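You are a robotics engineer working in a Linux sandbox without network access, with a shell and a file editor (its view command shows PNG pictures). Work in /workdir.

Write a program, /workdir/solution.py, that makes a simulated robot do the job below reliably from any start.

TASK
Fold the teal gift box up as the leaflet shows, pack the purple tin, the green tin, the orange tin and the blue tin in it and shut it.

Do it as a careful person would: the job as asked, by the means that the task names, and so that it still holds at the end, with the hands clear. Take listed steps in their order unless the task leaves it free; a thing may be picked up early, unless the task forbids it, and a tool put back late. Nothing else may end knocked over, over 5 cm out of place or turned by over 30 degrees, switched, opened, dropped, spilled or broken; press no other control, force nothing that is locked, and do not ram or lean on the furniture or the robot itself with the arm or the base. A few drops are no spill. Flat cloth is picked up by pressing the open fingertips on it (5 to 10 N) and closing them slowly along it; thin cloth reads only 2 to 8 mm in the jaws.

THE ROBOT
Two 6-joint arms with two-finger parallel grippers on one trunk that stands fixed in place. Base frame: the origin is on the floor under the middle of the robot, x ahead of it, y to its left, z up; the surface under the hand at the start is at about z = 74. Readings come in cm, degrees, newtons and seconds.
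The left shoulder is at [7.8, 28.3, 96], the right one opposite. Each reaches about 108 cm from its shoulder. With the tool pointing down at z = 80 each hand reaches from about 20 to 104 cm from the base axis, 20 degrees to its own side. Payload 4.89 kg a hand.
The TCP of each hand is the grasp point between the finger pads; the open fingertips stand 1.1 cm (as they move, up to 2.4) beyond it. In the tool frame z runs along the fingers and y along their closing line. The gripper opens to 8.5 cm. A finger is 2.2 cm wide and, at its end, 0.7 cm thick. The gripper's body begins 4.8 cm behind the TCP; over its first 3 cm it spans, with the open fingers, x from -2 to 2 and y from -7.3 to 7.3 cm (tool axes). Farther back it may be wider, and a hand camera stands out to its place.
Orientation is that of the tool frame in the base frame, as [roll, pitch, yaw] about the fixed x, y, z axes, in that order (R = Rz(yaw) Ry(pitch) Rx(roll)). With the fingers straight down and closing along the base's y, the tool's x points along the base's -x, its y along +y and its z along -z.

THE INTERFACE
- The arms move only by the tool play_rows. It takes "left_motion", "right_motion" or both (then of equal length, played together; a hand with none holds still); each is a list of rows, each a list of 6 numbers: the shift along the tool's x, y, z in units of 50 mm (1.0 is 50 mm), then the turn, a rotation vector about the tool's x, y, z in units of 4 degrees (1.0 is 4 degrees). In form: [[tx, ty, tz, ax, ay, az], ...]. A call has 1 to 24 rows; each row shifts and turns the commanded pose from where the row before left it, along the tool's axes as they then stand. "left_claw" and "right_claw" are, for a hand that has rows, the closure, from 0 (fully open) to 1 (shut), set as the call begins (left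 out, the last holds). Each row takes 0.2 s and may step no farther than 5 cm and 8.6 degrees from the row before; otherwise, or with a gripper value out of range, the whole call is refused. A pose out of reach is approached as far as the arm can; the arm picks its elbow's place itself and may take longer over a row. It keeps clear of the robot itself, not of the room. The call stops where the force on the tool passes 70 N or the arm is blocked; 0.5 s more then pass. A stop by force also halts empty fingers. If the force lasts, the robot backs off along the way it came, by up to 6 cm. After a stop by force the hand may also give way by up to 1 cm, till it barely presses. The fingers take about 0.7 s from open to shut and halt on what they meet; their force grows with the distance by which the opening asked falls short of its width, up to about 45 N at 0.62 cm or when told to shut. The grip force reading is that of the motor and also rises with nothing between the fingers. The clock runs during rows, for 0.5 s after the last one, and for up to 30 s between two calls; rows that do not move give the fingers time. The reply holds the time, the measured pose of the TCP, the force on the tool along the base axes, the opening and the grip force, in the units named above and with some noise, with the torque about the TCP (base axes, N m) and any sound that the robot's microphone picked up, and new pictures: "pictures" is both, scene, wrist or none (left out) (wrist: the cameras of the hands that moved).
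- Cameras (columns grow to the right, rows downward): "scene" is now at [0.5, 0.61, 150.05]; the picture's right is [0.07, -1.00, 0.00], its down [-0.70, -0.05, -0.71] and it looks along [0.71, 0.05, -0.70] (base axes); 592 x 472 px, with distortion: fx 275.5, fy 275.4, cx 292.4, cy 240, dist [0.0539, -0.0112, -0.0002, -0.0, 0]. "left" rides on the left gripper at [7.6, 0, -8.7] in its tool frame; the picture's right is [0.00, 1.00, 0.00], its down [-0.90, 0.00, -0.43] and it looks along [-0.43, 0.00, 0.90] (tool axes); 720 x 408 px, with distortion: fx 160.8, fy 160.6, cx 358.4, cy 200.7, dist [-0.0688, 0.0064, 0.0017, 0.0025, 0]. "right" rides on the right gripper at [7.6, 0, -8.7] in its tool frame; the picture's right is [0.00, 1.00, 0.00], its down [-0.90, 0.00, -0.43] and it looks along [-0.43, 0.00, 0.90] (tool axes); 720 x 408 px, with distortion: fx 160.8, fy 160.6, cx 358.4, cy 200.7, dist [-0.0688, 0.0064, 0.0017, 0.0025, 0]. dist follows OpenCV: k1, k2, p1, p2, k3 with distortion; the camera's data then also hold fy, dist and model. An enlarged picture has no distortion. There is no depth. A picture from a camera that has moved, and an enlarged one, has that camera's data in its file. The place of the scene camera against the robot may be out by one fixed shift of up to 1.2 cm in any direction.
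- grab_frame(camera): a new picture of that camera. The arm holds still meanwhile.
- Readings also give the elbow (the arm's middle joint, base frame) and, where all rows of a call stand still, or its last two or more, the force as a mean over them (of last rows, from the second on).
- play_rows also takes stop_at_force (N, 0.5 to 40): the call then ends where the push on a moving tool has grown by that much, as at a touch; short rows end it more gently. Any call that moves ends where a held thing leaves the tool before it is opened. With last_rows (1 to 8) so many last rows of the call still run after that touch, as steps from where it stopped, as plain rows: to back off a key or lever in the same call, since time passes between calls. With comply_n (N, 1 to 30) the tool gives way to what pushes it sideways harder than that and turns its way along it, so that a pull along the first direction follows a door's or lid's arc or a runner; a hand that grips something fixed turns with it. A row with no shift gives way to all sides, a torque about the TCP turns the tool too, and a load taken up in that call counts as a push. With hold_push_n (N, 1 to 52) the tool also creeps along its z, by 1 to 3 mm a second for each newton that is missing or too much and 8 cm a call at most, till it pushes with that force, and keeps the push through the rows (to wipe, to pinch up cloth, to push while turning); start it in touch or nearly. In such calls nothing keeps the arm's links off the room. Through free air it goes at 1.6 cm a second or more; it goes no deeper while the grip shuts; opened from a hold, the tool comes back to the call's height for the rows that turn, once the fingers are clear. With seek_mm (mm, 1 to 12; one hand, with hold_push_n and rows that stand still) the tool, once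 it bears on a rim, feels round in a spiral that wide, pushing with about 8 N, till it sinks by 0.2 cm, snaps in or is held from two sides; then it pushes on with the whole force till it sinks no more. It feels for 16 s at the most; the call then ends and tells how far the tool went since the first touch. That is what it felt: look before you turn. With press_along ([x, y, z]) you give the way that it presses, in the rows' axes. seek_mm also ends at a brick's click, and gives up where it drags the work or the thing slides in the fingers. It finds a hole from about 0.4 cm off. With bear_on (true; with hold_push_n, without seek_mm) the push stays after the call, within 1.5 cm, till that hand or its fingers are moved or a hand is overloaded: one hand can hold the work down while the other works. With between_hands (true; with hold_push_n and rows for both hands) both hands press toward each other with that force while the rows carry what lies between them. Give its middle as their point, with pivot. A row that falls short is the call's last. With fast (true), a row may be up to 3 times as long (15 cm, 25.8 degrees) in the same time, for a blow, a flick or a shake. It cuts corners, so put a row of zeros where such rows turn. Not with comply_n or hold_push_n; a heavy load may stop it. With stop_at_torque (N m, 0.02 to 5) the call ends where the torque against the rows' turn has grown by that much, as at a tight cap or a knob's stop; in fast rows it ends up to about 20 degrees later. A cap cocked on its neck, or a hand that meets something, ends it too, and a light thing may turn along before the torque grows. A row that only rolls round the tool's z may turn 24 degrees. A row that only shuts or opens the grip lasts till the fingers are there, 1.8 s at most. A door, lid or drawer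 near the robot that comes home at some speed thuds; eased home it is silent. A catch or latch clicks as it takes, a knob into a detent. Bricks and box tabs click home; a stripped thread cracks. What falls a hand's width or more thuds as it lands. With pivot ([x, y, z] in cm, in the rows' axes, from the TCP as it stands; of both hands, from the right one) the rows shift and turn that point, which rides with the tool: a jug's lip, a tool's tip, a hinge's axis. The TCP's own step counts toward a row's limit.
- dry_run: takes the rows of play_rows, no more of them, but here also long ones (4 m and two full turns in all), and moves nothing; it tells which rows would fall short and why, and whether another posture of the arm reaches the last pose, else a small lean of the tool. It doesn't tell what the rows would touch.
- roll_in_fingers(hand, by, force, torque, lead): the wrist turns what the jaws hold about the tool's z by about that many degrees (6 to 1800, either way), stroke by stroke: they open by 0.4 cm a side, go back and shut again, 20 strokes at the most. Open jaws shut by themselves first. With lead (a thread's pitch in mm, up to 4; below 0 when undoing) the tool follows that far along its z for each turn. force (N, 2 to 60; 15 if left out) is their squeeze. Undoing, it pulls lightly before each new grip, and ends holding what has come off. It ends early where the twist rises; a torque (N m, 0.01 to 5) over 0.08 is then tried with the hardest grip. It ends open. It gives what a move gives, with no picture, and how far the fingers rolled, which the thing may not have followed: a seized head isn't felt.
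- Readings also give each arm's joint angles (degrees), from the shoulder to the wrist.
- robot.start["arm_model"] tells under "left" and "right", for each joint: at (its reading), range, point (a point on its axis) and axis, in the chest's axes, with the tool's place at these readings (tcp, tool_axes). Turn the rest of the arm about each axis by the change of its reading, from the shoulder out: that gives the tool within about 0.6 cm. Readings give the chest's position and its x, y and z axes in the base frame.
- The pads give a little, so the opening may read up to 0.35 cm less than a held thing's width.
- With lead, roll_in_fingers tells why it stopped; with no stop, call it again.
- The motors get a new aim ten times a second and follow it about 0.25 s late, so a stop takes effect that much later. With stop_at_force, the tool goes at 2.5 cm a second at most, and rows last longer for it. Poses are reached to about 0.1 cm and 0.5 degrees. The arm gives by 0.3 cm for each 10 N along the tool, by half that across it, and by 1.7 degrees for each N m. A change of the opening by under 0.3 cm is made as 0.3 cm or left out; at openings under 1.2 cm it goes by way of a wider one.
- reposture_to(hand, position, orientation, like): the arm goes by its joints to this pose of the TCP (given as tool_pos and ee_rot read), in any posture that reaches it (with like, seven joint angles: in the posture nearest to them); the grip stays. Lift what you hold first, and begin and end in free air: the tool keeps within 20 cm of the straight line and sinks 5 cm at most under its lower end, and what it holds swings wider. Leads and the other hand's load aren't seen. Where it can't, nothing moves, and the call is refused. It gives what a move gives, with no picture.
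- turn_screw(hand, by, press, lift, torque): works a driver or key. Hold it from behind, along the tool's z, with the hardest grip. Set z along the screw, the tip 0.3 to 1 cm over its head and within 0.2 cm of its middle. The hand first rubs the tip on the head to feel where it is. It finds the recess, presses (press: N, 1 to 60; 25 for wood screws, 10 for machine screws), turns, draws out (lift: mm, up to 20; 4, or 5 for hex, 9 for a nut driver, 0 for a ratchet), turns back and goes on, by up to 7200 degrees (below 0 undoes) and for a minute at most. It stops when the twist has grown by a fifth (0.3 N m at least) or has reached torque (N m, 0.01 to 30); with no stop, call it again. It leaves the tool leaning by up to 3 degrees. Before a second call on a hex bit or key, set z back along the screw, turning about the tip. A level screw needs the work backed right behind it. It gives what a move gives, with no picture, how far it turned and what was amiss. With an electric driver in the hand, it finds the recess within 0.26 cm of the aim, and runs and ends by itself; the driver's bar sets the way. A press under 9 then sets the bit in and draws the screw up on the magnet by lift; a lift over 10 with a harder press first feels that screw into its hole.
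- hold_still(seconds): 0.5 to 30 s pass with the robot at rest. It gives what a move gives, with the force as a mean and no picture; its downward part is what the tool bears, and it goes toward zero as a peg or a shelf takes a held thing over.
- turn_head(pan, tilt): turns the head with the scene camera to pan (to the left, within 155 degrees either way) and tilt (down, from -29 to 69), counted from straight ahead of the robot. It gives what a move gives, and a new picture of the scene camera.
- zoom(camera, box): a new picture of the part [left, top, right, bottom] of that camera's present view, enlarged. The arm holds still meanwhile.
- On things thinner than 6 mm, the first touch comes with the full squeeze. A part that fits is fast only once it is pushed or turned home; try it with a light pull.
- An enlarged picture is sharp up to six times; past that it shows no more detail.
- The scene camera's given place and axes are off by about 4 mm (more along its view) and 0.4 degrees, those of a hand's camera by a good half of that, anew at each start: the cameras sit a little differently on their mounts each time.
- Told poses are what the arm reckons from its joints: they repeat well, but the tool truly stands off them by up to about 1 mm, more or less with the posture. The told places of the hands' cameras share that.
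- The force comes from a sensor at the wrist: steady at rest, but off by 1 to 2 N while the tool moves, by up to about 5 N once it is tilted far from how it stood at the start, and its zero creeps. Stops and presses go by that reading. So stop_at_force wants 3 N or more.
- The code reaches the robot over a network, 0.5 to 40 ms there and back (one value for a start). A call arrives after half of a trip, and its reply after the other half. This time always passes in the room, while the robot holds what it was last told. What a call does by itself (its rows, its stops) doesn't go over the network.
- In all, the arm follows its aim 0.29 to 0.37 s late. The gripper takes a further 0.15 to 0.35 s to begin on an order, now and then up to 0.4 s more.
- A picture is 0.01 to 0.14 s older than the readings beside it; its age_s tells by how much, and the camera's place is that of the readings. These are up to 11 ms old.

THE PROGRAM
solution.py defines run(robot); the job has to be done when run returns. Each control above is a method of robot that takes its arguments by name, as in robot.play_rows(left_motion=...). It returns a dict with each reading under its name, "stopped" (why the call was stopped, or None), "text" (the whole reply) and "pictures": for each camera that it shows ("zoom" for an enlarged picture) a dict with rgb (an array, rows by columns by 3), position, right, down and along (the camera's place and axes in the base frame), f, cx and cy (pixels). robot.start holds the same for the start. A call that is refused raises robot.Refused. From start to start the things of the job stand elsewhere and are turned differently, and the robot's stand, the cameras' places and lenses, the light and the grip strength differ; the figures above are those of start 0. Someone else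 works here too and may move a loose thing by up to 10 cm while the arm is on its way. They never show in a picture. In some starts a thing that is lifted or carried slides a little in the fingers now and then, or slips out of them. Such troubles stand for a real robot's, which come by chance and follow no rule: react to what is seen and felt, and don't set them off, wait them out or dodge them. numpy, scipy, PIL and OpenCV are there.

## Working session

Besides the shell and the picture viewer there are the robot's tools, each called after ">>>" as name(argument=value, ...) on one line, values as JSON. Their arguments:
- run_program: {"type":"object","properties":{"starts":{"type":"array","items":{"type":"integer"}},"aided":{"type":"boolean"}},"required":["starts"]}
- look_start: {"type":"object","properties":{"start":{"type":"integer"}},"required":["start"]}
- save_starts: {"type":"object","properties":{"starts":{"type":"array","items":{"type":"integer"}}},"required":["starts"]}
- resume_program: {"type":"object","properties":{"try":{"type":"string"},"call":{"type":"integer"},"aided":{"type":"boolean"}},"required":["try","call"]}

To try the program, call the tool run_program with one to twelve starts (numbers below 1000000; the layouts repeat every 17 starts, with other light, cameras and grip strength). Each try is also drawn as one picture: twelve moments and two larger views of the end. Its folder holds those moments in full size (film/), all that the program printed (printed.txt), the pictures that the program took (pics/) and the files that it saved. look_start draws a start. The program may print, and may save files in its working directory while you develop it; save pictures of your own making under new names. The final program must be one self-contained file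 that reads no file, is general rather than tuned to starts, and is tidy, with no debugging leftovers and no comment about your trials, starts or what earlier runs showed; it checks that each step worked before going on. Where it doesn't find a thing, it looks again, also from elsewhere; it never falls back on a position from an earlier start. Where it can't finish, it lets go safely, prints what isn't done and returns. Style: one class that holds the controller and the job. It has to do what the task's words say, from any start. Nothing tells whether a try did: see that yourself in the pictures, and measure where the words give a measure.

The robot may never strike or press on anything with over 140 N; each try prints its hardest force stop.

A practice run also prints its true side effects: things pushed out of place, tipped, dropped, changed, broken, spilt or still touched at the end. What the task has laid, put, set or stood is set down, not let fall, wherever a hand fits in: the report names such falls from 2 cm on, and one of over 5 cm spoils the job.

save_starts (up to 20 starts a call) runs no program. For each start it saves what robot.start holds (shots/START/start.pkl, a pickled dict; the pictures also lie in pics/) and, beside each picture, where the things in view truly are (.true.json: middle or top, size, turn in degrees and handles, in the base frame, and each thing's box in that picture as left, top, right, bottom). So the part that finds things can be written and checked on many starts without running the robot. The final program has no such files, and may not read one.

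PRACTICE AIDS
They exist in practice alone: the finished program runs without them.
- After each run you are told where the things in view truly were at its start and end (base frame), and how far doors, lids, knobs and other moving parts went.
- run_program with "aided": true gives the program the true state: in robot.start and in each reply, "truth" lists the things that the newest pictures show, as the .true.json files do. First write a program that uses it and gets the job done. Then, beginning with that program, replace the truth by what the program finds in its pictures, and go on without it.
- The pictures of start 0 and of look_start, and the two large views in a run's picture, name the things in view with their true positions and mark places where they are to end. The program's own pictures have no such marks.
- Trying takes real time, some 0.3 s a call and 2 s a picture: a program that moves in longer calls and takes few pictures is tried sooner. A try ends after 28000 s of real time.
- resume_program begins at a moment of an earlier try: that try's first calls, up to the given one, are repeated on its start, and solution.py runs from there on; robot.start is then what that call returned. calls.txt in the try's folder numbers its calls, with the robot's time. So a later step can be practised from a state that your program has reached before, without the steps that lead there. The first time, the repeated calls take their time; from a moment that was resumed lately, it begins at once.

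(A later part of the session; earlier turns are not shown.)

```bash
cd /workdir; cat dev/r.py; cat dev/dbg.py; cat dev/fstat.py; cat dev/mk.sh
```

```text
def _stop(s): raise SystemError
Dbg.fold_back_ears=_stop
def _play(s,**a):
    fr=sys._getframe(1); n=[]
    while fr: n.append(fr.f_code.co_name); fr=fr.f_back
    return GiftBoxJob.play(s,**a,pictures='scene' if 'roll_inner_wall' in n and s.to_box(s.tip(s.front_hand))[2]<1.8 else 'none')
Dbg.play=_play
def run(robot):
    def f(b):
        b.verbose=('raise_front','roll_inner_wall')
        b.run()
    guarded(robot,f)


import pickle, time, traceback, sys
np.set_printoptions(precision=2, floatmode='fixed', suppress=True, linewidth=250)
SHORT={'near side':'nS','far side':'fS','near front ear':'nFe','far front ear':'fFe','front wall':'FW','wall top':'WT','inner wall':'IW','near back ear':'nBe','far back ear':'fBe','near wing':'nW','far wing':'fW','flap':'fl','back wall':'BW','lid':'lid'}
LOG=open('log.txt','w')
def say(*a): print(*a,file=LOG,flush=True)
class Spy:
    def __init__(s,robot):
        s.r=robot; s.truth={}; s.fresh=set(); s.calls=0; s.start=robot.start; s.Refused=robot.Refused; s.take(robot.start)
    def take(s,r):
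        s.fresh=set()
        for t in r.get('truth',[]) or []:
            k=t['name'].replace('teal gift box ',''); s.truth[k]=t; s.fresh.add(k)
        return r
    def __getattr__(s,k):
        def call(**a):
            s.calls+=1; r=s.take(getattr(s.r,k)(**a))
            if r.get('stopped') and 'as much as' not in r['stopped']: say('   STOP',s.calls,r['stopped'][11:62])
            if 'heard' in r['text']: say('   ',re.findall('heard.*',r['text']))
            if 'out of reach' in r['text']: say('   ',re.findall('.*out of reach.*',r['text']))
            return r
        return call
class Dbg(GiftBoxJob):
    verbose=()
    def __init__(s,robot):
        super().__init__(Spy(robot)); s.looks=[]
    def tf(s):
        T=s.robot.truth; out={}
        for k in SHORT:
            n=k.replace('near','left' if s.mirror>0 else 'right').replace('far','right' if s.mirror>0 else 'left').replace(' wing',' lid wing').replace('flap','lid flap')
            if n in T: out[k]=T[n]['now']
        return out
    def tp(s):
        t=s.robot.truth.get('teal gift box'); return None if t is None else np.array([*t['centre'][:2],t['yaw']+90])
    last={}
    def ta(s,every=False):
        T=s.tf(); out=' '.join(f"{SHORT[k]}{v:.0f}" for k,v in T.items() if (abs(v)>1.5 if every else abs(v-s.last.get(k,0))>1.5))
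        Dbg.last={k:(v if abs(v-s.last.get(k,0))>1.5 else s.last.get(k,0)) for k,v in T.items()}; return out
    def log(s,*a): say(f"[{s.robot.calls} {s.now['clock']:.0f}s]",*a)
    def save(s):
        st={k:v for k,v in s.__dict__.items() if k not in('robot','now','looks','verbose')}; st['scene']={**st['scene'],'rgb':np.zeros((472,592,0),np.uint8)}
        pickle.dump(st,open(f'state{s.robot.calls}.pkl','wb'))
    def look(s,*u,**kw):
        before=(s.pose.copy(),dict(s.folds)); v=super().look(*u,**kw); T=s.tf(); tp=s.tp()
        s.looks.append(dict(view=v,before=before,unsure=u,pose=s.pose,folds=dict(s.folds),tf=T,tp=tp,table=s.table,mirror=s.mirror,call=s.robot.calls))
        s.save()
        s.log('look',s.pose if tp is None else f"{s.pose} err{wrap(s.pose-tp)}",f"s{edge_support(v,s.placed()):.2f}",' '.join(f"{SHORT[k]}{s.folds[k]:.0f}"+(f"/{T[k]:.0f}" if k in T else '') for k in SHORT if k in u or k in (kw.get('guesses') or [{}])[0] or abs(s.folds[k]-T.get(k,s.folds[k]))>9))
        return v
    def move(s,paths,**k):
        r=super().move(paths,**k)
        f=sys._getframe(1); names=[]
        while f: names.append(f.f_code.co_name); f=f.f_back
        hit=[n for n in names if n in s.verbose]
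        if hit and k.get('rest'):
            for h in paths: s.log(h[0],'tip',s.to_box(s.tip(h)),'F',s.force(h),f"w{s.now[h+'_width']:.2f}",s.ta())
        return r
    def step(s,name,*a,**k):
        r=getattr(s,name)(*a,**k); s.save(); s.log('<<',name); return r
    def attempt(s,step):
        r=super().attempt(step); s.save(); s.log('<<',step.__name__,r); return r
    def let_go(s):
        e=sys.exc_info(); s.log('TROUBLE',[f'{t.name}:{t.lineno}' for t in traceback.extract_tb(e[2])][1:],repr(e[1])[:150]); super().let_go()
    def end(s):
        pickle.dump(s.looks,open('looks.pkl','wb')); s.log('end',s.ta(True)); print(s.ta(True))
def guarded(robot,f,state=None):
    b=Dbg(robot)
    if state: b.__dict__.update(state); b.robot.calls=CALL0
    try: f(b)
    except Exception: print('FAILED',[f'{t.name}:{t.lineno}' for t in traceback.extract_tb(sys.exc_info()[2])][2:],repr(sys.exc_info()[1]))
    b.end()
def _pick(s,c):
    r=GiftBoxJob.pick_tin(s,c); s.log('pick',c,s.tins[c][:2],r,r and s.now[r[0]+'_width']); return r
Dbg.pick_tin=_pick
def _crack(s,*a,**k):
    r=GiftBoxJob.crack(s,*a,**k); s.log('crack','FAIL' if r is None else f"felt {(r-a[1])@a[2]:.2f}",'F',s.force(a[0])); return r
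Dbg.crack=_crack
def _wait(s,t):
    GiftBoxJob.wait(s,t); h=[h for h in HANDS if h not in s.holding_down][0]
    if s.verbose: s.log('held',t,'F',s.force(h),s.ta())
Dbg.wait=_wait
STEPS=['survey','fold_tray','fold_back_ears','crease_lid','fold_back_wall','pack_tins','shut_lid']

def _tin(s,c):
    old=s.tins.get(c); r=GiftBoxJob.look_for_tin(s,c); t=s.robot.truth.get(c+' tin')
    if old is None or np.linalg.norm(r-old)>1.2 or (t and np.linalg.norm(r[:2]-t['centre'][:2])>.8): s.log('tin',c,r[:2],'true',t and t['centre'])
    return r
Dbg.look_for_tin=_tin
def _slide(s,w):
    s.log('slide',w); GiftBoxJob.slide_blank(s,w)
Dbg.slide_blank=_slide

_ft=find_tin; SC=[]
def find_tin(v,c,*a):
    r=_ft(v,c,*a); SC.append((c[0]+('h' if v['position'][2]<130 else 's'),round(r[1],2))); return r
_end=Dbg.end
def _e(s): s.log('scores',' '.join(f'{a}{b}' for a,b in SC if b>.2)); _end(s)
Dbg.end=_e

def _ex(s,h,c):
    f=GiftBoxJob.examine_tin(s,h,c); t=s.robot.truth.get(c+' tin')
    s.log('examine',c,None if f is None else (s.to_box(s.tins[c]),f),'err',t and s.tins[c]+1.1*UP-t['centre']); return f
Dbg.examine_tin=_ex
def _cg(s,h,c,p,g):
    r=GiftBoxJob.choose_grip(s,h,c,p,g)
    if r[0]!=15: s.log('grip',p,round(heading_of(r[1][:,0])),r[0])
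    return r
Dbg.choose_grip=_cg
def _dw(s,h,p):
    GiftBoxJob.draw_from_walls(s,h,p); s.log('drawn',s.to_box(p),'tip',s.to_box(s.tip(h)),'F',s.force(h))
Dbg.draw_from_walls=_dw
import glob,re,sys
for r in sorted(sum([glob.glob(f'/workdir/runs/{p}_*') for p in sys.argv[1:]],[])):
    try: L=open(r+'/log.txt').read().split('\n')
    except: continue
    st={'FW':0,'WT':0,'IW':0}; rows=[]
    for l in L:
        if re.search(r'\] [lr] tip',l):
            for k,v in re.findall(r'(FW|WT|IW)(-?\d+)',l): st[k]=int(v)
            m=re.search(r'tip \[([^\]]*)\] F \[([^\]]*)\] w([\d.]+)',l); t=[float(x) for x in m[1].split()]; F=[float(x) for x in m[2].split()]
            rows.append((t,F,dict(st),float(m[3])))
    out=[]; g=lambda s:f"{s['FW']}/{s['WT']}/{s['IW']}"
    for i,(t,F,s,w) in enumerate(rows):
        if 3<t[2]<4 and t[1]<-15 : out.append(f"crack {s['WT']}/{s['IW']}")
        if F[2]>22 and w<0.2 and t[2]>4: out.append(f"curl {g(rows[i-3][2])} slid {g(rows[i-1][2])} press y{t[1]:.2f} z{t[2]:.2f} Fy{F[1]:.0f} {g(s)}")
        if 0.7<w<1.15: out.append(f"pinch {g(s)} open {g(rows[i+1][2])}")
    print(r.split('/')[-1][4:],' | '.join(out),[l.strip()[9:-2] for l in L if 'heard' in l][:3])
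#!/bin/bash
cd /workdir/dev; cat "$@" > /workdir/solution.py; python3 -m py_compile /workdir/solution.py
```

```bash
cd /workdir/dev; cat v.sh; cat x1.py; cat st.py; cat lg.sh ll.sh; python3 fstat.py 091 092 096 | cut -c1-260
```

```text
#!/bin/bash
# v.sh STEPS PRESS dy dz   (resume 105_start337 call 92)
cd /workdir/dev
cat > r.py <<EOT
def run(robot):
    def f(s):
        s.now=robot.start
        s.aim={h:s.tool_pose(h) for h in HANDS}
        s.opening[s.front_hand]=0
        s.pose=np.array([71.1,7.0-($3),270.5]); s.table=73.92+($4)
        s.verbose=('raise2',)
        raise2(s,$1,$2)
    guarded(robot,f,STATE)
EOT
./mk.sh p1.py p2.py p3.py p4.py dbg.py state.py x1.py r.py
def lift(s,arc=42):
    hand=s.front_hand
    for _ in range(3):
        if s.crack(hand, np.array([0, -13.0, CARD / 2]), -Y, 4.8, 19, arc=arc) is not None: break
    s.get_under(hand, np.array([0, -8.5, CARD / 2]), -Y, 9.15, -Y, 1.15)
    steps = ((5, 42, 2), (15, 42, 2.3), (30, 40, 2.3), (45, 35, 2.3), (60, 28, 2.2),(75, 20, 2), (88, 15, 1.8), (92, 24, 1.7))
    s.go(hand, *[s.on_inner_wall(*step) for step in steps], step=0.8, rest=2)
    s.go(hand, s.on_inner_wall(60,25,1.5), s.on_inner_wall(45,20,-2),rest=1)
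def pinch_top(s,wall,top,back=0.0):
    up=slope(-Y,wall+top)[0]
    return s.finger(np.array([0,-8.65,CARD/2])+4.35*slope(-Y,wall)[0]+up*(DEPTH+back),-up)
def crease(s,end=(28,100)):
    hand=s.front_hand
    s.travel(hand,pinch_top(s,50,12,5.5),10,opening=3.4)
    s.go(hand,pinch_top(s,50,12),step=1.5,rest=2)
    s.go(hand,pinch_top(s,50,12),opening=0,rest=4)
    W=np.linspace(50,end[0],13); T=np.linspace(12,end[1],13)
    for k in range(1,13,3): s.go(hand,*[pinch_top(s,w,t) for w,t in zip(W[k:k+3],T[k:k+3])],rest=2)
    s.wait(3)
    s.go(hand,*[pinch_top(s,w,t) for w,t in zip(np.linspace(end[0],45,5),np.linspace(end[1],65,5))],rest=2)
    s.go(hand,pinch_top(s,45,65),opening=3.4,rest=3)
    s.go(hand,pinch_top(s,45,65,6),rest=1)
def ears(s):
    hand=s.front_hand
    s.travel(hand,s.finger((0,-8.2,6.0),-UP,-Y),8,opening=8.5)
    s.go(hand,s.finger((0,-8.2,3.7),-UP,-Y),step=0.4,rest=3)
    s.go(hand,s.finger((0,-8.2,7),-UP,-Y),rest=1)
LOW=((5, 42, 2), (15, 42, 2.3), (30, 40, 2.3), (45, 35, 2.3), (60, 28, 2.2),(75, 20, 2))
def curl(s,steps,press,dy=0):
    hand=s.front_hand
    s.pose=s.pose+np.array([*(s.box_axes()[:2,1]*dy),0])
    for st in steps: s.go(hand,s.on_inner_wall(*st),step=0.8,rest=2)
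    for y,z in press: s.go(hand,s.finger((0,y,z),-UP,-Y),step=0.3,rest=2)
    s.wait(3)
    s.shift(hand, 9 * UP, step=1.5,rest=1)
def curl2(s,steps,press):
    hand=s.front_hand
    s.go(hand,*[s.on_inner_wall(*st) for st in LOW+steps],step=0.8,rest=2)
    for part in press: s.go(hand,*[s.finger((0,y,z),-UP,-Y) for y,z in part],step=0.3,rest=2)
    s.wait(3)
    s.shift(hand, 9 * UP, step=1.5,rest=1)
def raise2(s,groups,press):
    hand=s.front_hand
    def edge_on(radius, z): return s.finger(np.array([0,-8.5,0]) - Y * (radius + PAD_HALF_WIDTH) + UP * z, -UP, -Y)
    s.go(hand, *[edge_on(9.15 + more, 0.15) for more in (0.5, -0.3, -0.9)], edge_on(9.15 - 1.15, 0.65))
    for steps in groups: s.go(hand,*[s.on_inner_wall(*st) for st in steps],step=0.8,rest=2)
    for part in press: s.go(hand,*[s.finger((0,y,z),-UP,-Y) for y,z in part],step=0.3,rest=2)
    s.wait(3)
    s.shift(hand, 9 * UP, step=1.5,rest=1)
import sys,pickle,base64,zlib,glob,numpy as np
st=pickle.load(open(f'/workdir/runs/{sys.argv[1]}/state{sys.argv[2]}.pkl','rb'))
st['scene']={k:v for k,v in st['scene'].items() if k!='truth'}
st['scene']['rgb']=np.zeros((472,592,3),np.uint8)
open('/workdir/dev/state.py','w').write(f"import base64,zlib\nSTATE=pickle.loads(zlib.decompress(base64.b64decode({base64.b64encode(zlib.compress(pickle.dumps(st)))!r})))\nCALL0={sys.argv[2]}\n")
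#!/bin/bash
grep -v "left the tool" /workdir/runs/$1/log.txt | sed -E 's/err\[[^]]*\]//; s/  +/ /g; s/\[ /[/g' | cut -c1-${2:-120}
#!/bin/bash
cd /workdir; dev/lg.sh $(ls runs | tail -1) 150 | grep -vE "scores|held 3|\] end" | sed -E 's/^\[[0-9]+ [0-9]+s\] . tip \[[^ ]+ / [/; s/F \[[^ ]+ /F[/; s/ w0.00//'
start34 crack 18/34 | curl 0/0/0 slid 93/21/45 press y-8.55 z4.53 Fy0 83/92/18 | pinch 90/72/108 open 90/77/102 ['click, click']
start35 crack 17/37 | curl 0/0/0 slid 92/22/43 press y-8.60 z4.55 Fy-1 83/92/17 | pinch 90/71/109 open 90/76/102 ['click, click']
start36 crack 18/34 | curl 0/0/0 slid 93/27/37 press y-8.58 z4.50 Fy-1 85/94/15 | pinch 90/72/109 open 90/75/103 ['click, click', 'thud']
start37 crack 24/28 | curl 0/0/0 slid 92/37/25 press y-8.49 z4.52 Fy-1 87/92/11 | pinch 89/70/110 open 89/72/107 ['click, click']
start39 crack 20/33 | curl 0/0/0 slid 92/28/36 press y-8.54 z4.52 Fy-1 85/94/15 | pinch 90/71/109 open 90/77/102 ['click, click']
start41 crack 18/35 | curl 0/0/0 slid 93/22/44 press y-8.62 z4.58 Fy-2 82/93/14 | pinch 88/72/108 open 88/77/102 ['click, click']
start42 crack 17/35 | curl 0/0/0 slid 93/23/42 press y-8.57 z4.53 Fy0 82/93/15 | pinch 90/71/110 open 90/77/102 ['click, click']
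start44 crack 16/36 | curl 0/0/0 slid 93/19/50 press y-8.69 z4.53 Fy-5 73/93/16 | pinch 88/72/109 open 88/72/106 ['click, click']
start38 crack 16/36 | curl 0/0/0 slid 93/18/48 press y-8.83 z4.48 Fy-6 71/92/18 | pinch 90/71/109 open 90/72/106 ['click, click']
start40 crack 21/31 | curl 0/0/0 slid 93/32/31 press y-8.60 z4.53 Fy0 87/91/12 | pinch 90/70/108 open 90/70/108 | pinch 90/70/109 open 90/74/105 ['click, click']
start43 crack 17/36 | curl 0/0/0 slid 93/19/48 press y-8.78 z4.48 Fy-6 72/92/18 | pinch 89/71/109 open 89/71/106 ['click, click']
start45 crack 19/34 | curl 0/0/0 slid 92/29/36 press y-8.67 z4.52 Fy-0 84/94/15 | pinch 89/71/110 open 89/72/106 ['click, click']
start46 crack 18/34 | curl 0/0/0 slid 92/27/38 press y-8.57 z4.54 Fy-3 83/93/15 | pinch 90/71/109 open 90/77/102 ['click, click']
start47 crack 17/37 | curl 0/0/0 slid 94/23/41 press y-8.53 z4.58 Fy-1 84/93/17 | pinch 90/71/109 open 90/78/101 ['click, click']
start48 crack 17/37 | curl 0/0/0 slid 92/19/47 press y-8.56 z4.53 Fy-2 80/93/14 | pinch 90/72/108 open 90/74/104 ['click, click']
start49 crack 19/33 | curl 0/0/0 slid 93/28/38 press y-8.58 z4.53 Fy-1 84/94/15 | pinch 89/70/110 open 89/78/100 ['click, click']
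start50 crack 17/38 | curl 0/0/0 slid 94/26/38 press y-8.80 z4.57 Fy0 83/94/14 | pinch 89/70/108 open 89/70/108 | pinch 88/73/108 open 88/75/104 ['click, click']
start224 crack 20/33 | curl 0/0/0 slid 94/29/33 press y-8.48 z4.55 Fy1 88/90/11 | pinch 88/71/109 open 88/71/109 | pinch 89/71/107 open 89/71/107 ['click, click']
start225 crack 17/35 | curl 0/0/0 slid 93/19/46 press y-8.55 z4.54 Fy-1 81/93/14 | pinch 90/73/108 open 90/76/102 ['click, click']
start227 crack 20/32 | curl 0/0/0 slid 92/32/32 press y-8.62 z4.53 Fy-1 85/94/14 | pinch 89/73/108 open 89/77/102 ['click, click']
start233 crack 17/36 | curl 0/0/0 slid 93/24/42 press y-8.53 z4.52 Fy-1 83/93/17 | pinch 90/72/108 open 90/78/101 ['click, click']
start247 crack 15/38 | curl 0/0/0 slid 94/23/42 press y-8.59 z4.53 Fy-0 84/93/17 | pinch 90/72/108 open 90/77/102 ['click, click']
start248 crack 20/32 | curl 0/0/0 slid 93/30/34 press y-8.54 z4.51 Fy-2 84/94/14 | pinch 90/79/100 open 90/79/100 ['click, click']
start257 crack 16/36 | curl 0/0/0 slid 93/19/47 press y-8.59 z4.54 Fy-2 81/93/14 | pinch 90/70/108 open 90/70/108 | pinch 88/71/108 open 88/74/105 ['click, click']
start258 crack 19/33 | curl 0/0/0 slid 93/30/35 press y-8.59 z4.51 Fy-1 85/94/15 | pinch 89/71/109 open 89/78/101 ['click, click']
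```

```bash
cd /workdir/dev; python3 fstat.py 123 | cut -c1-420; cat p2.py
```

```text
start225 crack 18/34 | curl 93/16/27 slid 93/16/27 press y-8.33 z4.52 Fy0 89/90/12 | pinch 90/73/108 open 90/73/105 ['click, click']
start257 crack 18/34 | curl 93/16/26 slid 93/16/26 press y-8.40 z4.86 Fy-1 105/10/14 | curl 98/13/23 slid 101/13/20 press y-7.95 z4.70 Fy1 111/13/14 | curl 98/12/22 slid 101/12/20 press y-7.93 z4.70 Fy1 111/12/14 | curl 98/12/22 slid 101/12/20 press y-7.98 z4.71 Fy1 111/12/15 | curl 98/10/23 slid 102/10/20 press y-8.01 z4.73 Fy0 111/8/14 | curl 93/15/28 slid 93/23/33 press y-8.09 z4.53 Fy-0 88/91/14 | pinch 88/71/109
start33 crack 16/39 | curl 94/14/30 slid 94/14/32 press y-8.70 z4.55 Fy1 87/90/8 | pinch 89/72/108 open 89/77/102 ['click, click']
start337 crack 20/32 | curl 93/18/24 slid 93/18/24 press y-8.38 z4.88 Fy1 104/12/13 | curl 98/11/20 slid 101/11/19 press y-8.03 z4.70 Fy2 110/11/13 | curl 85/27/34 slid 78/41/49 press y-8.55 z4.47 Fy-4 70/89/22 | pinch 89/70/109 open 89/70/109 | pinch 90/71/110 open 90/70/110 | pinch 90/70/109 open 90/72/106 ['click, click']
start38 crack 18/35 | curl 93/15/26 slid 93/15/25 press y-8.35 z4.88 Fy0 104/10/14 | curl 97/12/22 slid 100/12/19 press y-8.02 z4.74 Fy2 109/12/14 | pinch 88/72/108 open 88/78/101 ['click, click']
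start41 crack 20/33 | curl 94/17/26 slid 94/20/28 press y-8.39 z4.59 Fy0 89/89/9 | pinch 89/70/110 open 89/70/110 | pinch 89/70/110 open 89/70/108 ['click, click']
start43 crack 17/35 | curl 94/15/28 slid 94/15/28 press y-8.44 z4.86 Fy1 105/11/15 | pinch 90/55/123 open 87/35/108 | pinch 90/58/123 open 88/38/108 | pinch 91/57/121 open 88/39/108 | pinch 90/57/122 open 87/40/107 | pinch 90/58/122 open 88/38/109 | pinch 90/58/122 open 88/39/107 | pinch 90/58/122 open 88/38/110 | pinch 91/58/121 open 87/39/107 | pinch 90/56/122 open 88/39/108 []
start44 crack 17/35 | curl 93/17/28 slid 93/17/28 press y-8.44 z4.57 Fy1 89/88/10 | pinch 89/69/110 open 89/71/107 ['click, click']
start48 crack 17/37 | curl 93/14/29 slid 93/14/29 press y-8.36 z4.88 Fy-0 104/9/16 | curl 98/10/23 slid 98/13/24 press y-8.02 z4.74 Fy2 110/9/16 []
start50 crack 17/37 | curl 93/15/29 slid 93/15/31 press y-8.63 z4.56 Fy2 89/88/8 | pinch 90/71/109 open 90/71/107 ['click, click']


class GiftBoxJob:
    """The controller of both arms and the job itself."""

    def __init__(self, robot):
        self.robot = robot
        self.now = robot.start
        self.aim = {hand: self.tool_pose(hand) for hand in HANDS}
        self.opening = {hand: self.now[f'{hand}_width'] for hand in HANDS}
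        self.holding_down = {}
        self.scene = None
        self.scene_fix = np.zeros(6)
        self.table = 74.0
        self.edge = None
        self.pose = None
        self.mirror = 1
        self.lid_hand, self.front_hand = HANDS
        self.folds = dict.fromkeys(PANELS, 0.0)
        self.tins = {}
        self.not_at = {colour: [] for colour in TIN_HUES}
        self.packed = set()
        self.carried = {}
        self.misses = 0
        self.random = np.random.default_rng(0)
        self.clicks = 0

    # ---------------------------------------------------------------- moving

    def tool_pose(self, hand):
        axes = Rotation.from_euler('xyz', self.now[f'{hand}_ee_rot'], degrees=True).as_matrix()
        return np.array(self.now[f'{hand}_tool_pos'], float), axes

    def tip(self, hand):
        """Where the point between the fingertips is, in the base frame."""
        position, axes = self.tool_pose(hand)
        return position + axes[:, 2] * finger_reach(self.opening[hand])

    def force(self, hand):
        """The force on a hand, along the box's axes."""
        return np.array(self.now.get(f'{hand}_mean force', self.now[f'{hand}_ft_force'])) @ self.box_axes()

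    def box_axes(self):
        lid_way = level(self.pose[2])
        return np.column_stack([self.mirror * np.cross(lid_way, UP), lid_way, UP])

    def to_base(self, point):
        return np.array([*self.pose[:2], self.table]) + self.box_axes() @ point

    def to_box(self, point):
        return (point - np.array([*self.pose[:2], self.table])) @ self.box_axes()

    def depth(self, point):
        """How far behind the table's edge a point lies."""
        return point[:2] @ self.edge[0][:2] - self.edge[1]

    def finger(self, tip, along=-UP, camera=-X):
        """A pose of the fingertips, given in the box frame."""
        axes = self.box_axes()
        return self.to_base(tip), tool_axes(axes @ along, axes @ camera)

    def own_end(self, hand):
        return Y if hand == self.lid_hand else -Y

    def play(self, **arguments):
        self.now = self.robot.play_rows(**arguments)
        self.clicks += ' '.join(re.findall(r'heard:.*', self.now['text'])).count('click')
        return self.now['stopped']

    def move(self, paths, opening=None, step=4.5, turn=8.0, rest=0, carrying=False, **options):
        """Lead fingertips through poses (hand -> list). False if a touch or a lost load ended it."""
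        self.opening.update(dict.fromkeys(paths, opening) if opening is not None else {})
        options.update({f'{hand}_claw': 1 - opening / FULL_OPENING for hand in paths if opening is not None})
        paths = {hand: [within_reach(hand, *pose) for pose in poses] for hand, poses in paths.items()}
        ahead = [{hand: (tip - axes[:, 2] * finger_reach(self.opening[hand]), axes)
                  for hand, (tip, axes) in zip(paths, poses)} for poses in zip(*paths.values())]
        ahead += ahead[-1:] * rest
        for _ in range(30):
            ahead = in_steps(self.aim, ahead, step, turn)
            batch = ahead[:24]
            rows = {f'{hand}_motion': as_rows([self.aim[hand]] + [poses[hand] for poses in batch]) for hand in paths}
            stopped = self.play(**rows, **options)
            if stopped or 'out of reach' in self.now['text']:
                self.aim.update({hand: self.tool_pose(hand) for hand in (HANDS if stopped else paths)})
                if stopped and ('as much as was asked' in stopped or carrying and 'left the tool' in stopped):
                    return False
                reason = stopped or 'a pose is out of reach'
                for hand, push in self.holding_down.items():
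                    self.bear(hand, push)
                if 'left the tool' not in reason:
                    raise RuntimeError(reason)
                row = re.search(r'row (\d+)', stopped)
                ahead = ahead[min(int(row.group(1)), len(batch)) - 1 if row else 0:]
                continue
            self.aim.update(batch[-1])
            ahead = ahead[24:]
            if not ahead:
                return True
        raise RuntimeError('a move is stopped again and again')

    def go(self, hand, *poses, **options):
        return self.move({hand: list(poses)}, **options)

    def aimed_tip(self, hand):
        position, axes = self.aim[hand]
        return position + axes[:, 2] * finger_reach(self.opening[hand]), axes

    def shift(self, hand, by, **options):
        tip, axes = self.aimed_tip(hand)
        return self.go(hand, (tip + by, axes), **options)

    def drawn_in(self, point):
        """A point, brought forward if it lies near whatever stands at the back of the table."""
        return point - max(0, self.depth(point) - 30) * self.edge[0] if self.edge else point

    def over(self, hand, pose, height):
        """The poses that lead up to a height, across, and down to a pose."""
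        ends = [(np.array([*tip[:2], max(tip[2], self.table + height)]), axes)
                for tip, axes in (self.aimed_tip(hand), pose)]
        return [ends[0], *[(self.drawn_in(tip), axes) for tip, axes in ends], ends[1], pose]

    def travel(self, hand, pose, height=8, rest=1, **options):
        """Go through free air to a pose, and reckon further moves from where the hand has truly come to rest."""
        arrived = self.go(hand, *self.over(hand, pose, height), rest=rest, **options)
        self.aim[hand] = self.tool_pose(hand)
        return arrived

    def touch_down(self, hand, depth, **options):
        """Lower a hand slowly until it bears on something. False if it doesn't."""
        return not self.shift(hand, -UP * depth, step=0.2, stop_at_force=4, **options)

    def wait(self, seconds):
        self.now = self.robot.hold_still(seconds=seconds)

    def bear(self, hand, push):
        down = self.aim[hand][1].T @ -UP
        self.play(**{f'{hand}_motion': [[0.0] * 6] * 6}, hold_push_n=push, bear_on=True, press_along=down.tolist())

    def descend(self, hand, pose, height, opening):
        """Travel to above a pose, and come down to it feeling for anything in the way."""
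        self.travel(hand, self.over(hand, pose, height)[-2], height, opening=opening)
        if not self.go(hand, pose, rest=2, stop_at_force=12):
            raise RuntimeError(f'the {hand} hand meets something on its way down')

    def hold_down(self, hand, x, y, push, lean=35, z=CARD):
        """Pin the box to the table with a hand that leans toward its own end, and see that it is the right spot."""
        own = self.own_end(hand)
        spot = np.array([x, y, z + 0.15]) + PAD_HALF_WIDTH * (UP * sin(lean) - own * cos(lean))
        self.release(hand)
        self.descend(hand, self.finger(spot, leaning(own, lean), own), 9, 4.5)
        self.bear(hand, push)
        self.holding_down[hand] = push
        self.look()
        if np.linalg.norm(self.to_box(self.tip(hand)) - spot) > 1.5:
            raise RuntimeError('the box has been moved')

    def release(self, hand):
        if self.holding_down.pop(hand, None):
            self.aim[hand] = self.tool_pose(hand)
            self.shift(hand, UP * 4, rest=1)
            self.aim[hand] = self.tool_pose(hand)

    def stand_by(self, hand, height=10):
        """Take a hand out of the scene camera's view, beyond its own end of the box."""
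        self.release(hand)
        self.travel(hand, self.finger((-3, 42 if hand == self.lid_hand else -29, height + 2)), height)

    def park(self, *hands):
        for hand in hands:
            self.release(hand)
        rests = {hand: (np.array([42, 58 if hand == 'left' else -58, self.table + 28]), tool_axes(-UP, -X))
                 for hand in hands}
        if any(np.linalg.norm(self.tip(hand) - rests[hand][0]) > 1 for hand in hands):
            self.move({hand: self.over(hand, pose, 20) for hand, pose in rests.items()})

    # ---------------------------------------------------------------- seeing

    def picture(self, reply, fix=None):
        view = dict(next(iter(reply['pictures'].values())))
        view['position'] = np.array(view['position'], float)
        view['axes'] = np.array([view['right'], view['down'], view['along']], float)
        return view if fix is None else remounted(view, fix)

    def turn_head(self, pan, tilt):
        self.now = self.robot.turn_head(pan=pan, tilt=tilt)
        self.scene = self.picture(self.now)

    def zoom(self, camera, whole, points, fix=None):
        """An enlarged picture of the part of a camera's view `whole` that holds these points."""
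        pixels = project(whole if fix is None else remounted(whole, fix), points)
        size = np.array(whole['rgb'].shape[1::-1])
        half = size / 2 * np.clip((np.ptp(pixels, axis=0) / size).max(), 1 / 8, 1)
        middle = np.clip((pixels.min(axis=0) + pixels.max(axis=0)) / 2, half, size - half)
        box = [int(value) for value in (*(middle - half), *(middle + half))]
        return self.picture(self.robot.zoom(camera=camera, box=box), fix)

    def placed(self, pose=None, folds=None):
        return place_panels(self.pose if pose is None else pose, folds or self.folds, self.table, self.mirror)

    def outline(self, guess=None):
        """Points along the edges of all panels, in the base frame."""
        placed = self.placed(folds={**self.folds, **(guess or {})})
        return np.concatenate([SAMPLES[name][0] @ matrix.T + offset for name, (matrix, offset) in placed.items()])

    def view_box(self, margin=3, guesses=()):
        outline = np.concatenate([self.outline(guess)[::3] for guess in (None, *guesses[::5])])
        points = np.concatenate([outline + margin * way for way in (X, -X, Y, -Y, 2 * UP)])
        return {**self.zoom('scene', self.scene, points, self.scene_fix), 'arms': self.arm_balls()}

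    def arm_balls(self):
        """Balls (middle, radius) that hold the hands and forearms."""
        balls = []
        for hand in HANDS:
            tip, axes = self.tip(hand), self.tool_pose(hand)[1]
            balls += [(tip - axes[:, 2] * back, min(3 + 0.6 * back, 8)) for back in range(0, 28, 3)]
            balls.append((tip + axes @ HAND_SHAPE[-1][:3], 3))
            balls += [(middle, 12) for middle in np.linspace(tip - 33 * axes[:, 2], self.now[f'{hand}_elbow'], 8)]
        return balls

    def fit_box(self, view, reaches=(1.2, 0.7, 0.4, 0.35)):
        """Fit the box's pose, and the folds that are neither flat nor locked square, to a picture."""
        bent = [name for name, angle in self.folds.items() if angle not in (0, 90)]

        def folds(change):
            return {**self.folds, **{name: self.folds[name] + more for name, more in zip(bent, change[3:])}}

        change = fit_edges(lambda c: [(view, self.placed(self.pose + c[:3], folds(c)))],
                           [2, 2, 4] + [1.5] * len(bent), reaches)
        self.pose, self.folds = self.pose + change[:3], folds(change)
        return edge_support(view, self.placed())

    def agreement(self, view, guess, reach):
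        """How well a picture agrees with the model, if some folds stand as guessed."""
        found, lacking = count_edges(view, self.placed(folds={**self.folds, **guess}), reach)
        return found - 0.7 * lacking

    def gauge(self, view, name):
        """Set a fold to the angle at which the model agrees best with a picture.

        A far panel shows nearly the same outline flat and upright, so there what the hand has felt counts for more.
        """
        angles, trust = np.arange(0, 115, 3.0), 0.25 if name in ('far side', 'far wing') else 0.04
        scores = [self.agreement(view, {name: angle}, 0.22) - trust * abs(angle - self.folds[name]) for angle in angles]
        self.folds[name] = angles[np.convolve(np.pad(scores, 1, 'edge'), [1, 2, 1], 'valid').argmax()]

    def look(self, *unsure, guesses=(), astray=False):
        """Find the box's pose anew. Measure the folds named, and choose among guesses at linked folds."""
        pose, folds, fits = self.pose, self.folds, []
        for margin in (3, 14, 25)[astray:]:
            self.pose, self.folds = pose, dict(folds)
            view = self.view_box(margin, guesses)
            if margin > 3:
                self.pose, _ = match_silhouette(view, folds, self.table, self.mirror, pose, margin,
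                                                pose[2] + np.arange(-2 * margin, 2 * margin + 1, 2))
                view = self.view_box(3, guesses)
            support = self.fit_box(view)
            if guesses:
                self.folds.update(max(guesses, key=lambda guess: self.agreement(view, guess, 0.55)))
                support = self.fit_box(view)
            if unsure:
                for name in unsure:
                    self.gauge(view, name)
                support = self.fit_box(view, (0.5, 0.35))
            fits.append((support, margin, self.pose, self.folds, view))
            if support > 0.7:
                break
        support, _, self.pose, self.folds, view = max(fits)
        if support < 0.45:
            self.pose, self.folds = pose, folds
            raise RuntimeError("the box isn't seen")
        return view

    def survey(self):
        """Find the blank and the table's edge, and share out the work between the hands."""
        self.park(*HANDS)
        for pan, tilt in ((0, 45), (35, 45), (-35, 45), (0, 30), (0, 60)):
            self.turn_head(pan, tilt)
            self.pose, score = match_silhouette(self.scene, self.folds, self.table, self.mirror,
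                                                level(pan) * 75, 40, np.arange(0, 360, 4))
            if score > 0.65:
                break
        else:
            raise RuntimeError("the blank isn't seen")
        self.fit_box(self.view_box(), (2.0, 1.2, 0.7))
        self.calibrate()
        self.scene = self.picture(self.robot.grab_frame(camera='scene'))
        self.edge = find_table_edge(remounted(self.scene, self.scene_fix), self.pose, self.table)
        if self.edge is None:
            raise RuntimeError("the table's edge isn't seen")
        self.mirror = 1 if np.cross(level(self.pose[2]), UP) @ self.edge[0] > 0 else -1
        self.lid_hand, self.front_hand = HANDS[::self.mirror]

    def calibrate(self):
        """Feel the table's height, and correct the scene camera by a hand camera's views of the blank."""
        hand = hand_for(self.pose)
        middle = self.to_base((0, 0, 0))
        self.travel(hand, (middle + UP * 2.5, tool_axes(-UP, -X)), 16, opening=0)
        if not self.touch_down(hand, 5):
            raise RuntimeError("the table isn't felt")
        self.shift(hand, -0.4 * UP, step=0.2, rest=2)
        self.table = self.tip(hand)[2] - CARD
        views = []
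        for side, along in ((Y, 5), (Y, -9), (-Y, 0)):
            tip = np.array([middle[0] - 3, middle[1] + along, self.table + 13])
            if side[1] < 0:
                self.go(hand, (tip, tool_axes(-UP, -X)))
            self.travel(hand, (tip, tool_axes(-UP, side)), 6)
            views.append(self.picture(self.robot.grab_frame(camera=hand)))
        self.go(hand, (tip, tool_axes(-UP, -X)))
        self.park(hand)
        scene = self.view_box()
        self.pose, _ = match_silhouette(scene, self.folds, self.table, self.mirror, self.pose, 12,
                                        self.pose[2] + np.arange(-30, 31, 2))

        def scenes(change):
            placed = self.placed(self.pose + change[:3])
            return [(remounted(scene, change[3:9]), placed)] + [(remounted(v, change[9:]), placed) for v in views]

        change = fit_edges(scenes, [3, 3, 4] + [0.8] * 3 + [0.4] * 3 + [0.25] * 6, (3, 2, 1, 0.6, 0.35, 0.35))
        if min(edge_support(*pair) for pair in scenes(change)) < 0.35:
            raise RuntimeError("the cameras disagree about the blank")
        self.pose, self.scene_fix = self.pose + change[:3], self.scene_fix + change[3:9]
```

```bash
cd /workdir/dev; cp p4.py old/p4_exp123.py; cp old/v5/p4.py p4.py; ls -la state.py; ./v.sh "[((5,42,1.5),(15,42,1.5),(30,40,1.6),(45,35,1.7),(60,28,1.9)),((75,20,2),(88,15,1.8)),((90,30,1.6),(90,50,1.4),(90,70,1.3))]" "[((-8.1,5.7),(-8.62,5.1),(-8.68,2.9))]" 0 0; tail -12 ../solution.py
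```

```text
-rw-r--r-- 1 agent agent 3499 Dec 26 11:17 state.py
    for part in press: s.go(hand,*[s.finger((0,y,z),-UP,-Y) for y,z in part],step=0.3,rest=2)
    s.wait(3)
    s.shift(hand, 9 * UP, step=1.5,rest=1)
def run(robot):
    def f(s):
        s.now=robot.start
        s.aim={h:s.tool_pose(h) for h in HANDS}
        s.opening[s.front_hand]=0
        s.pose=np.array([71.1,7.0-(0),270.5]); s.table=73.92+(0)
        s.verbose=('raise2',)
        raise2(s,[((5,42,1.5),(15,42,1.5),(30,40,1.6),(45,35,1.7),(60,28,1.9)),((75,20,2),(88,15,1.8)),((90,30,1.6),(90,50,1.4),(90,70,1.3))],[((-8.1,5.7),(-8.62,5.1),(-8.68,2.9))])
    guarded(robot,f,STATE)
```

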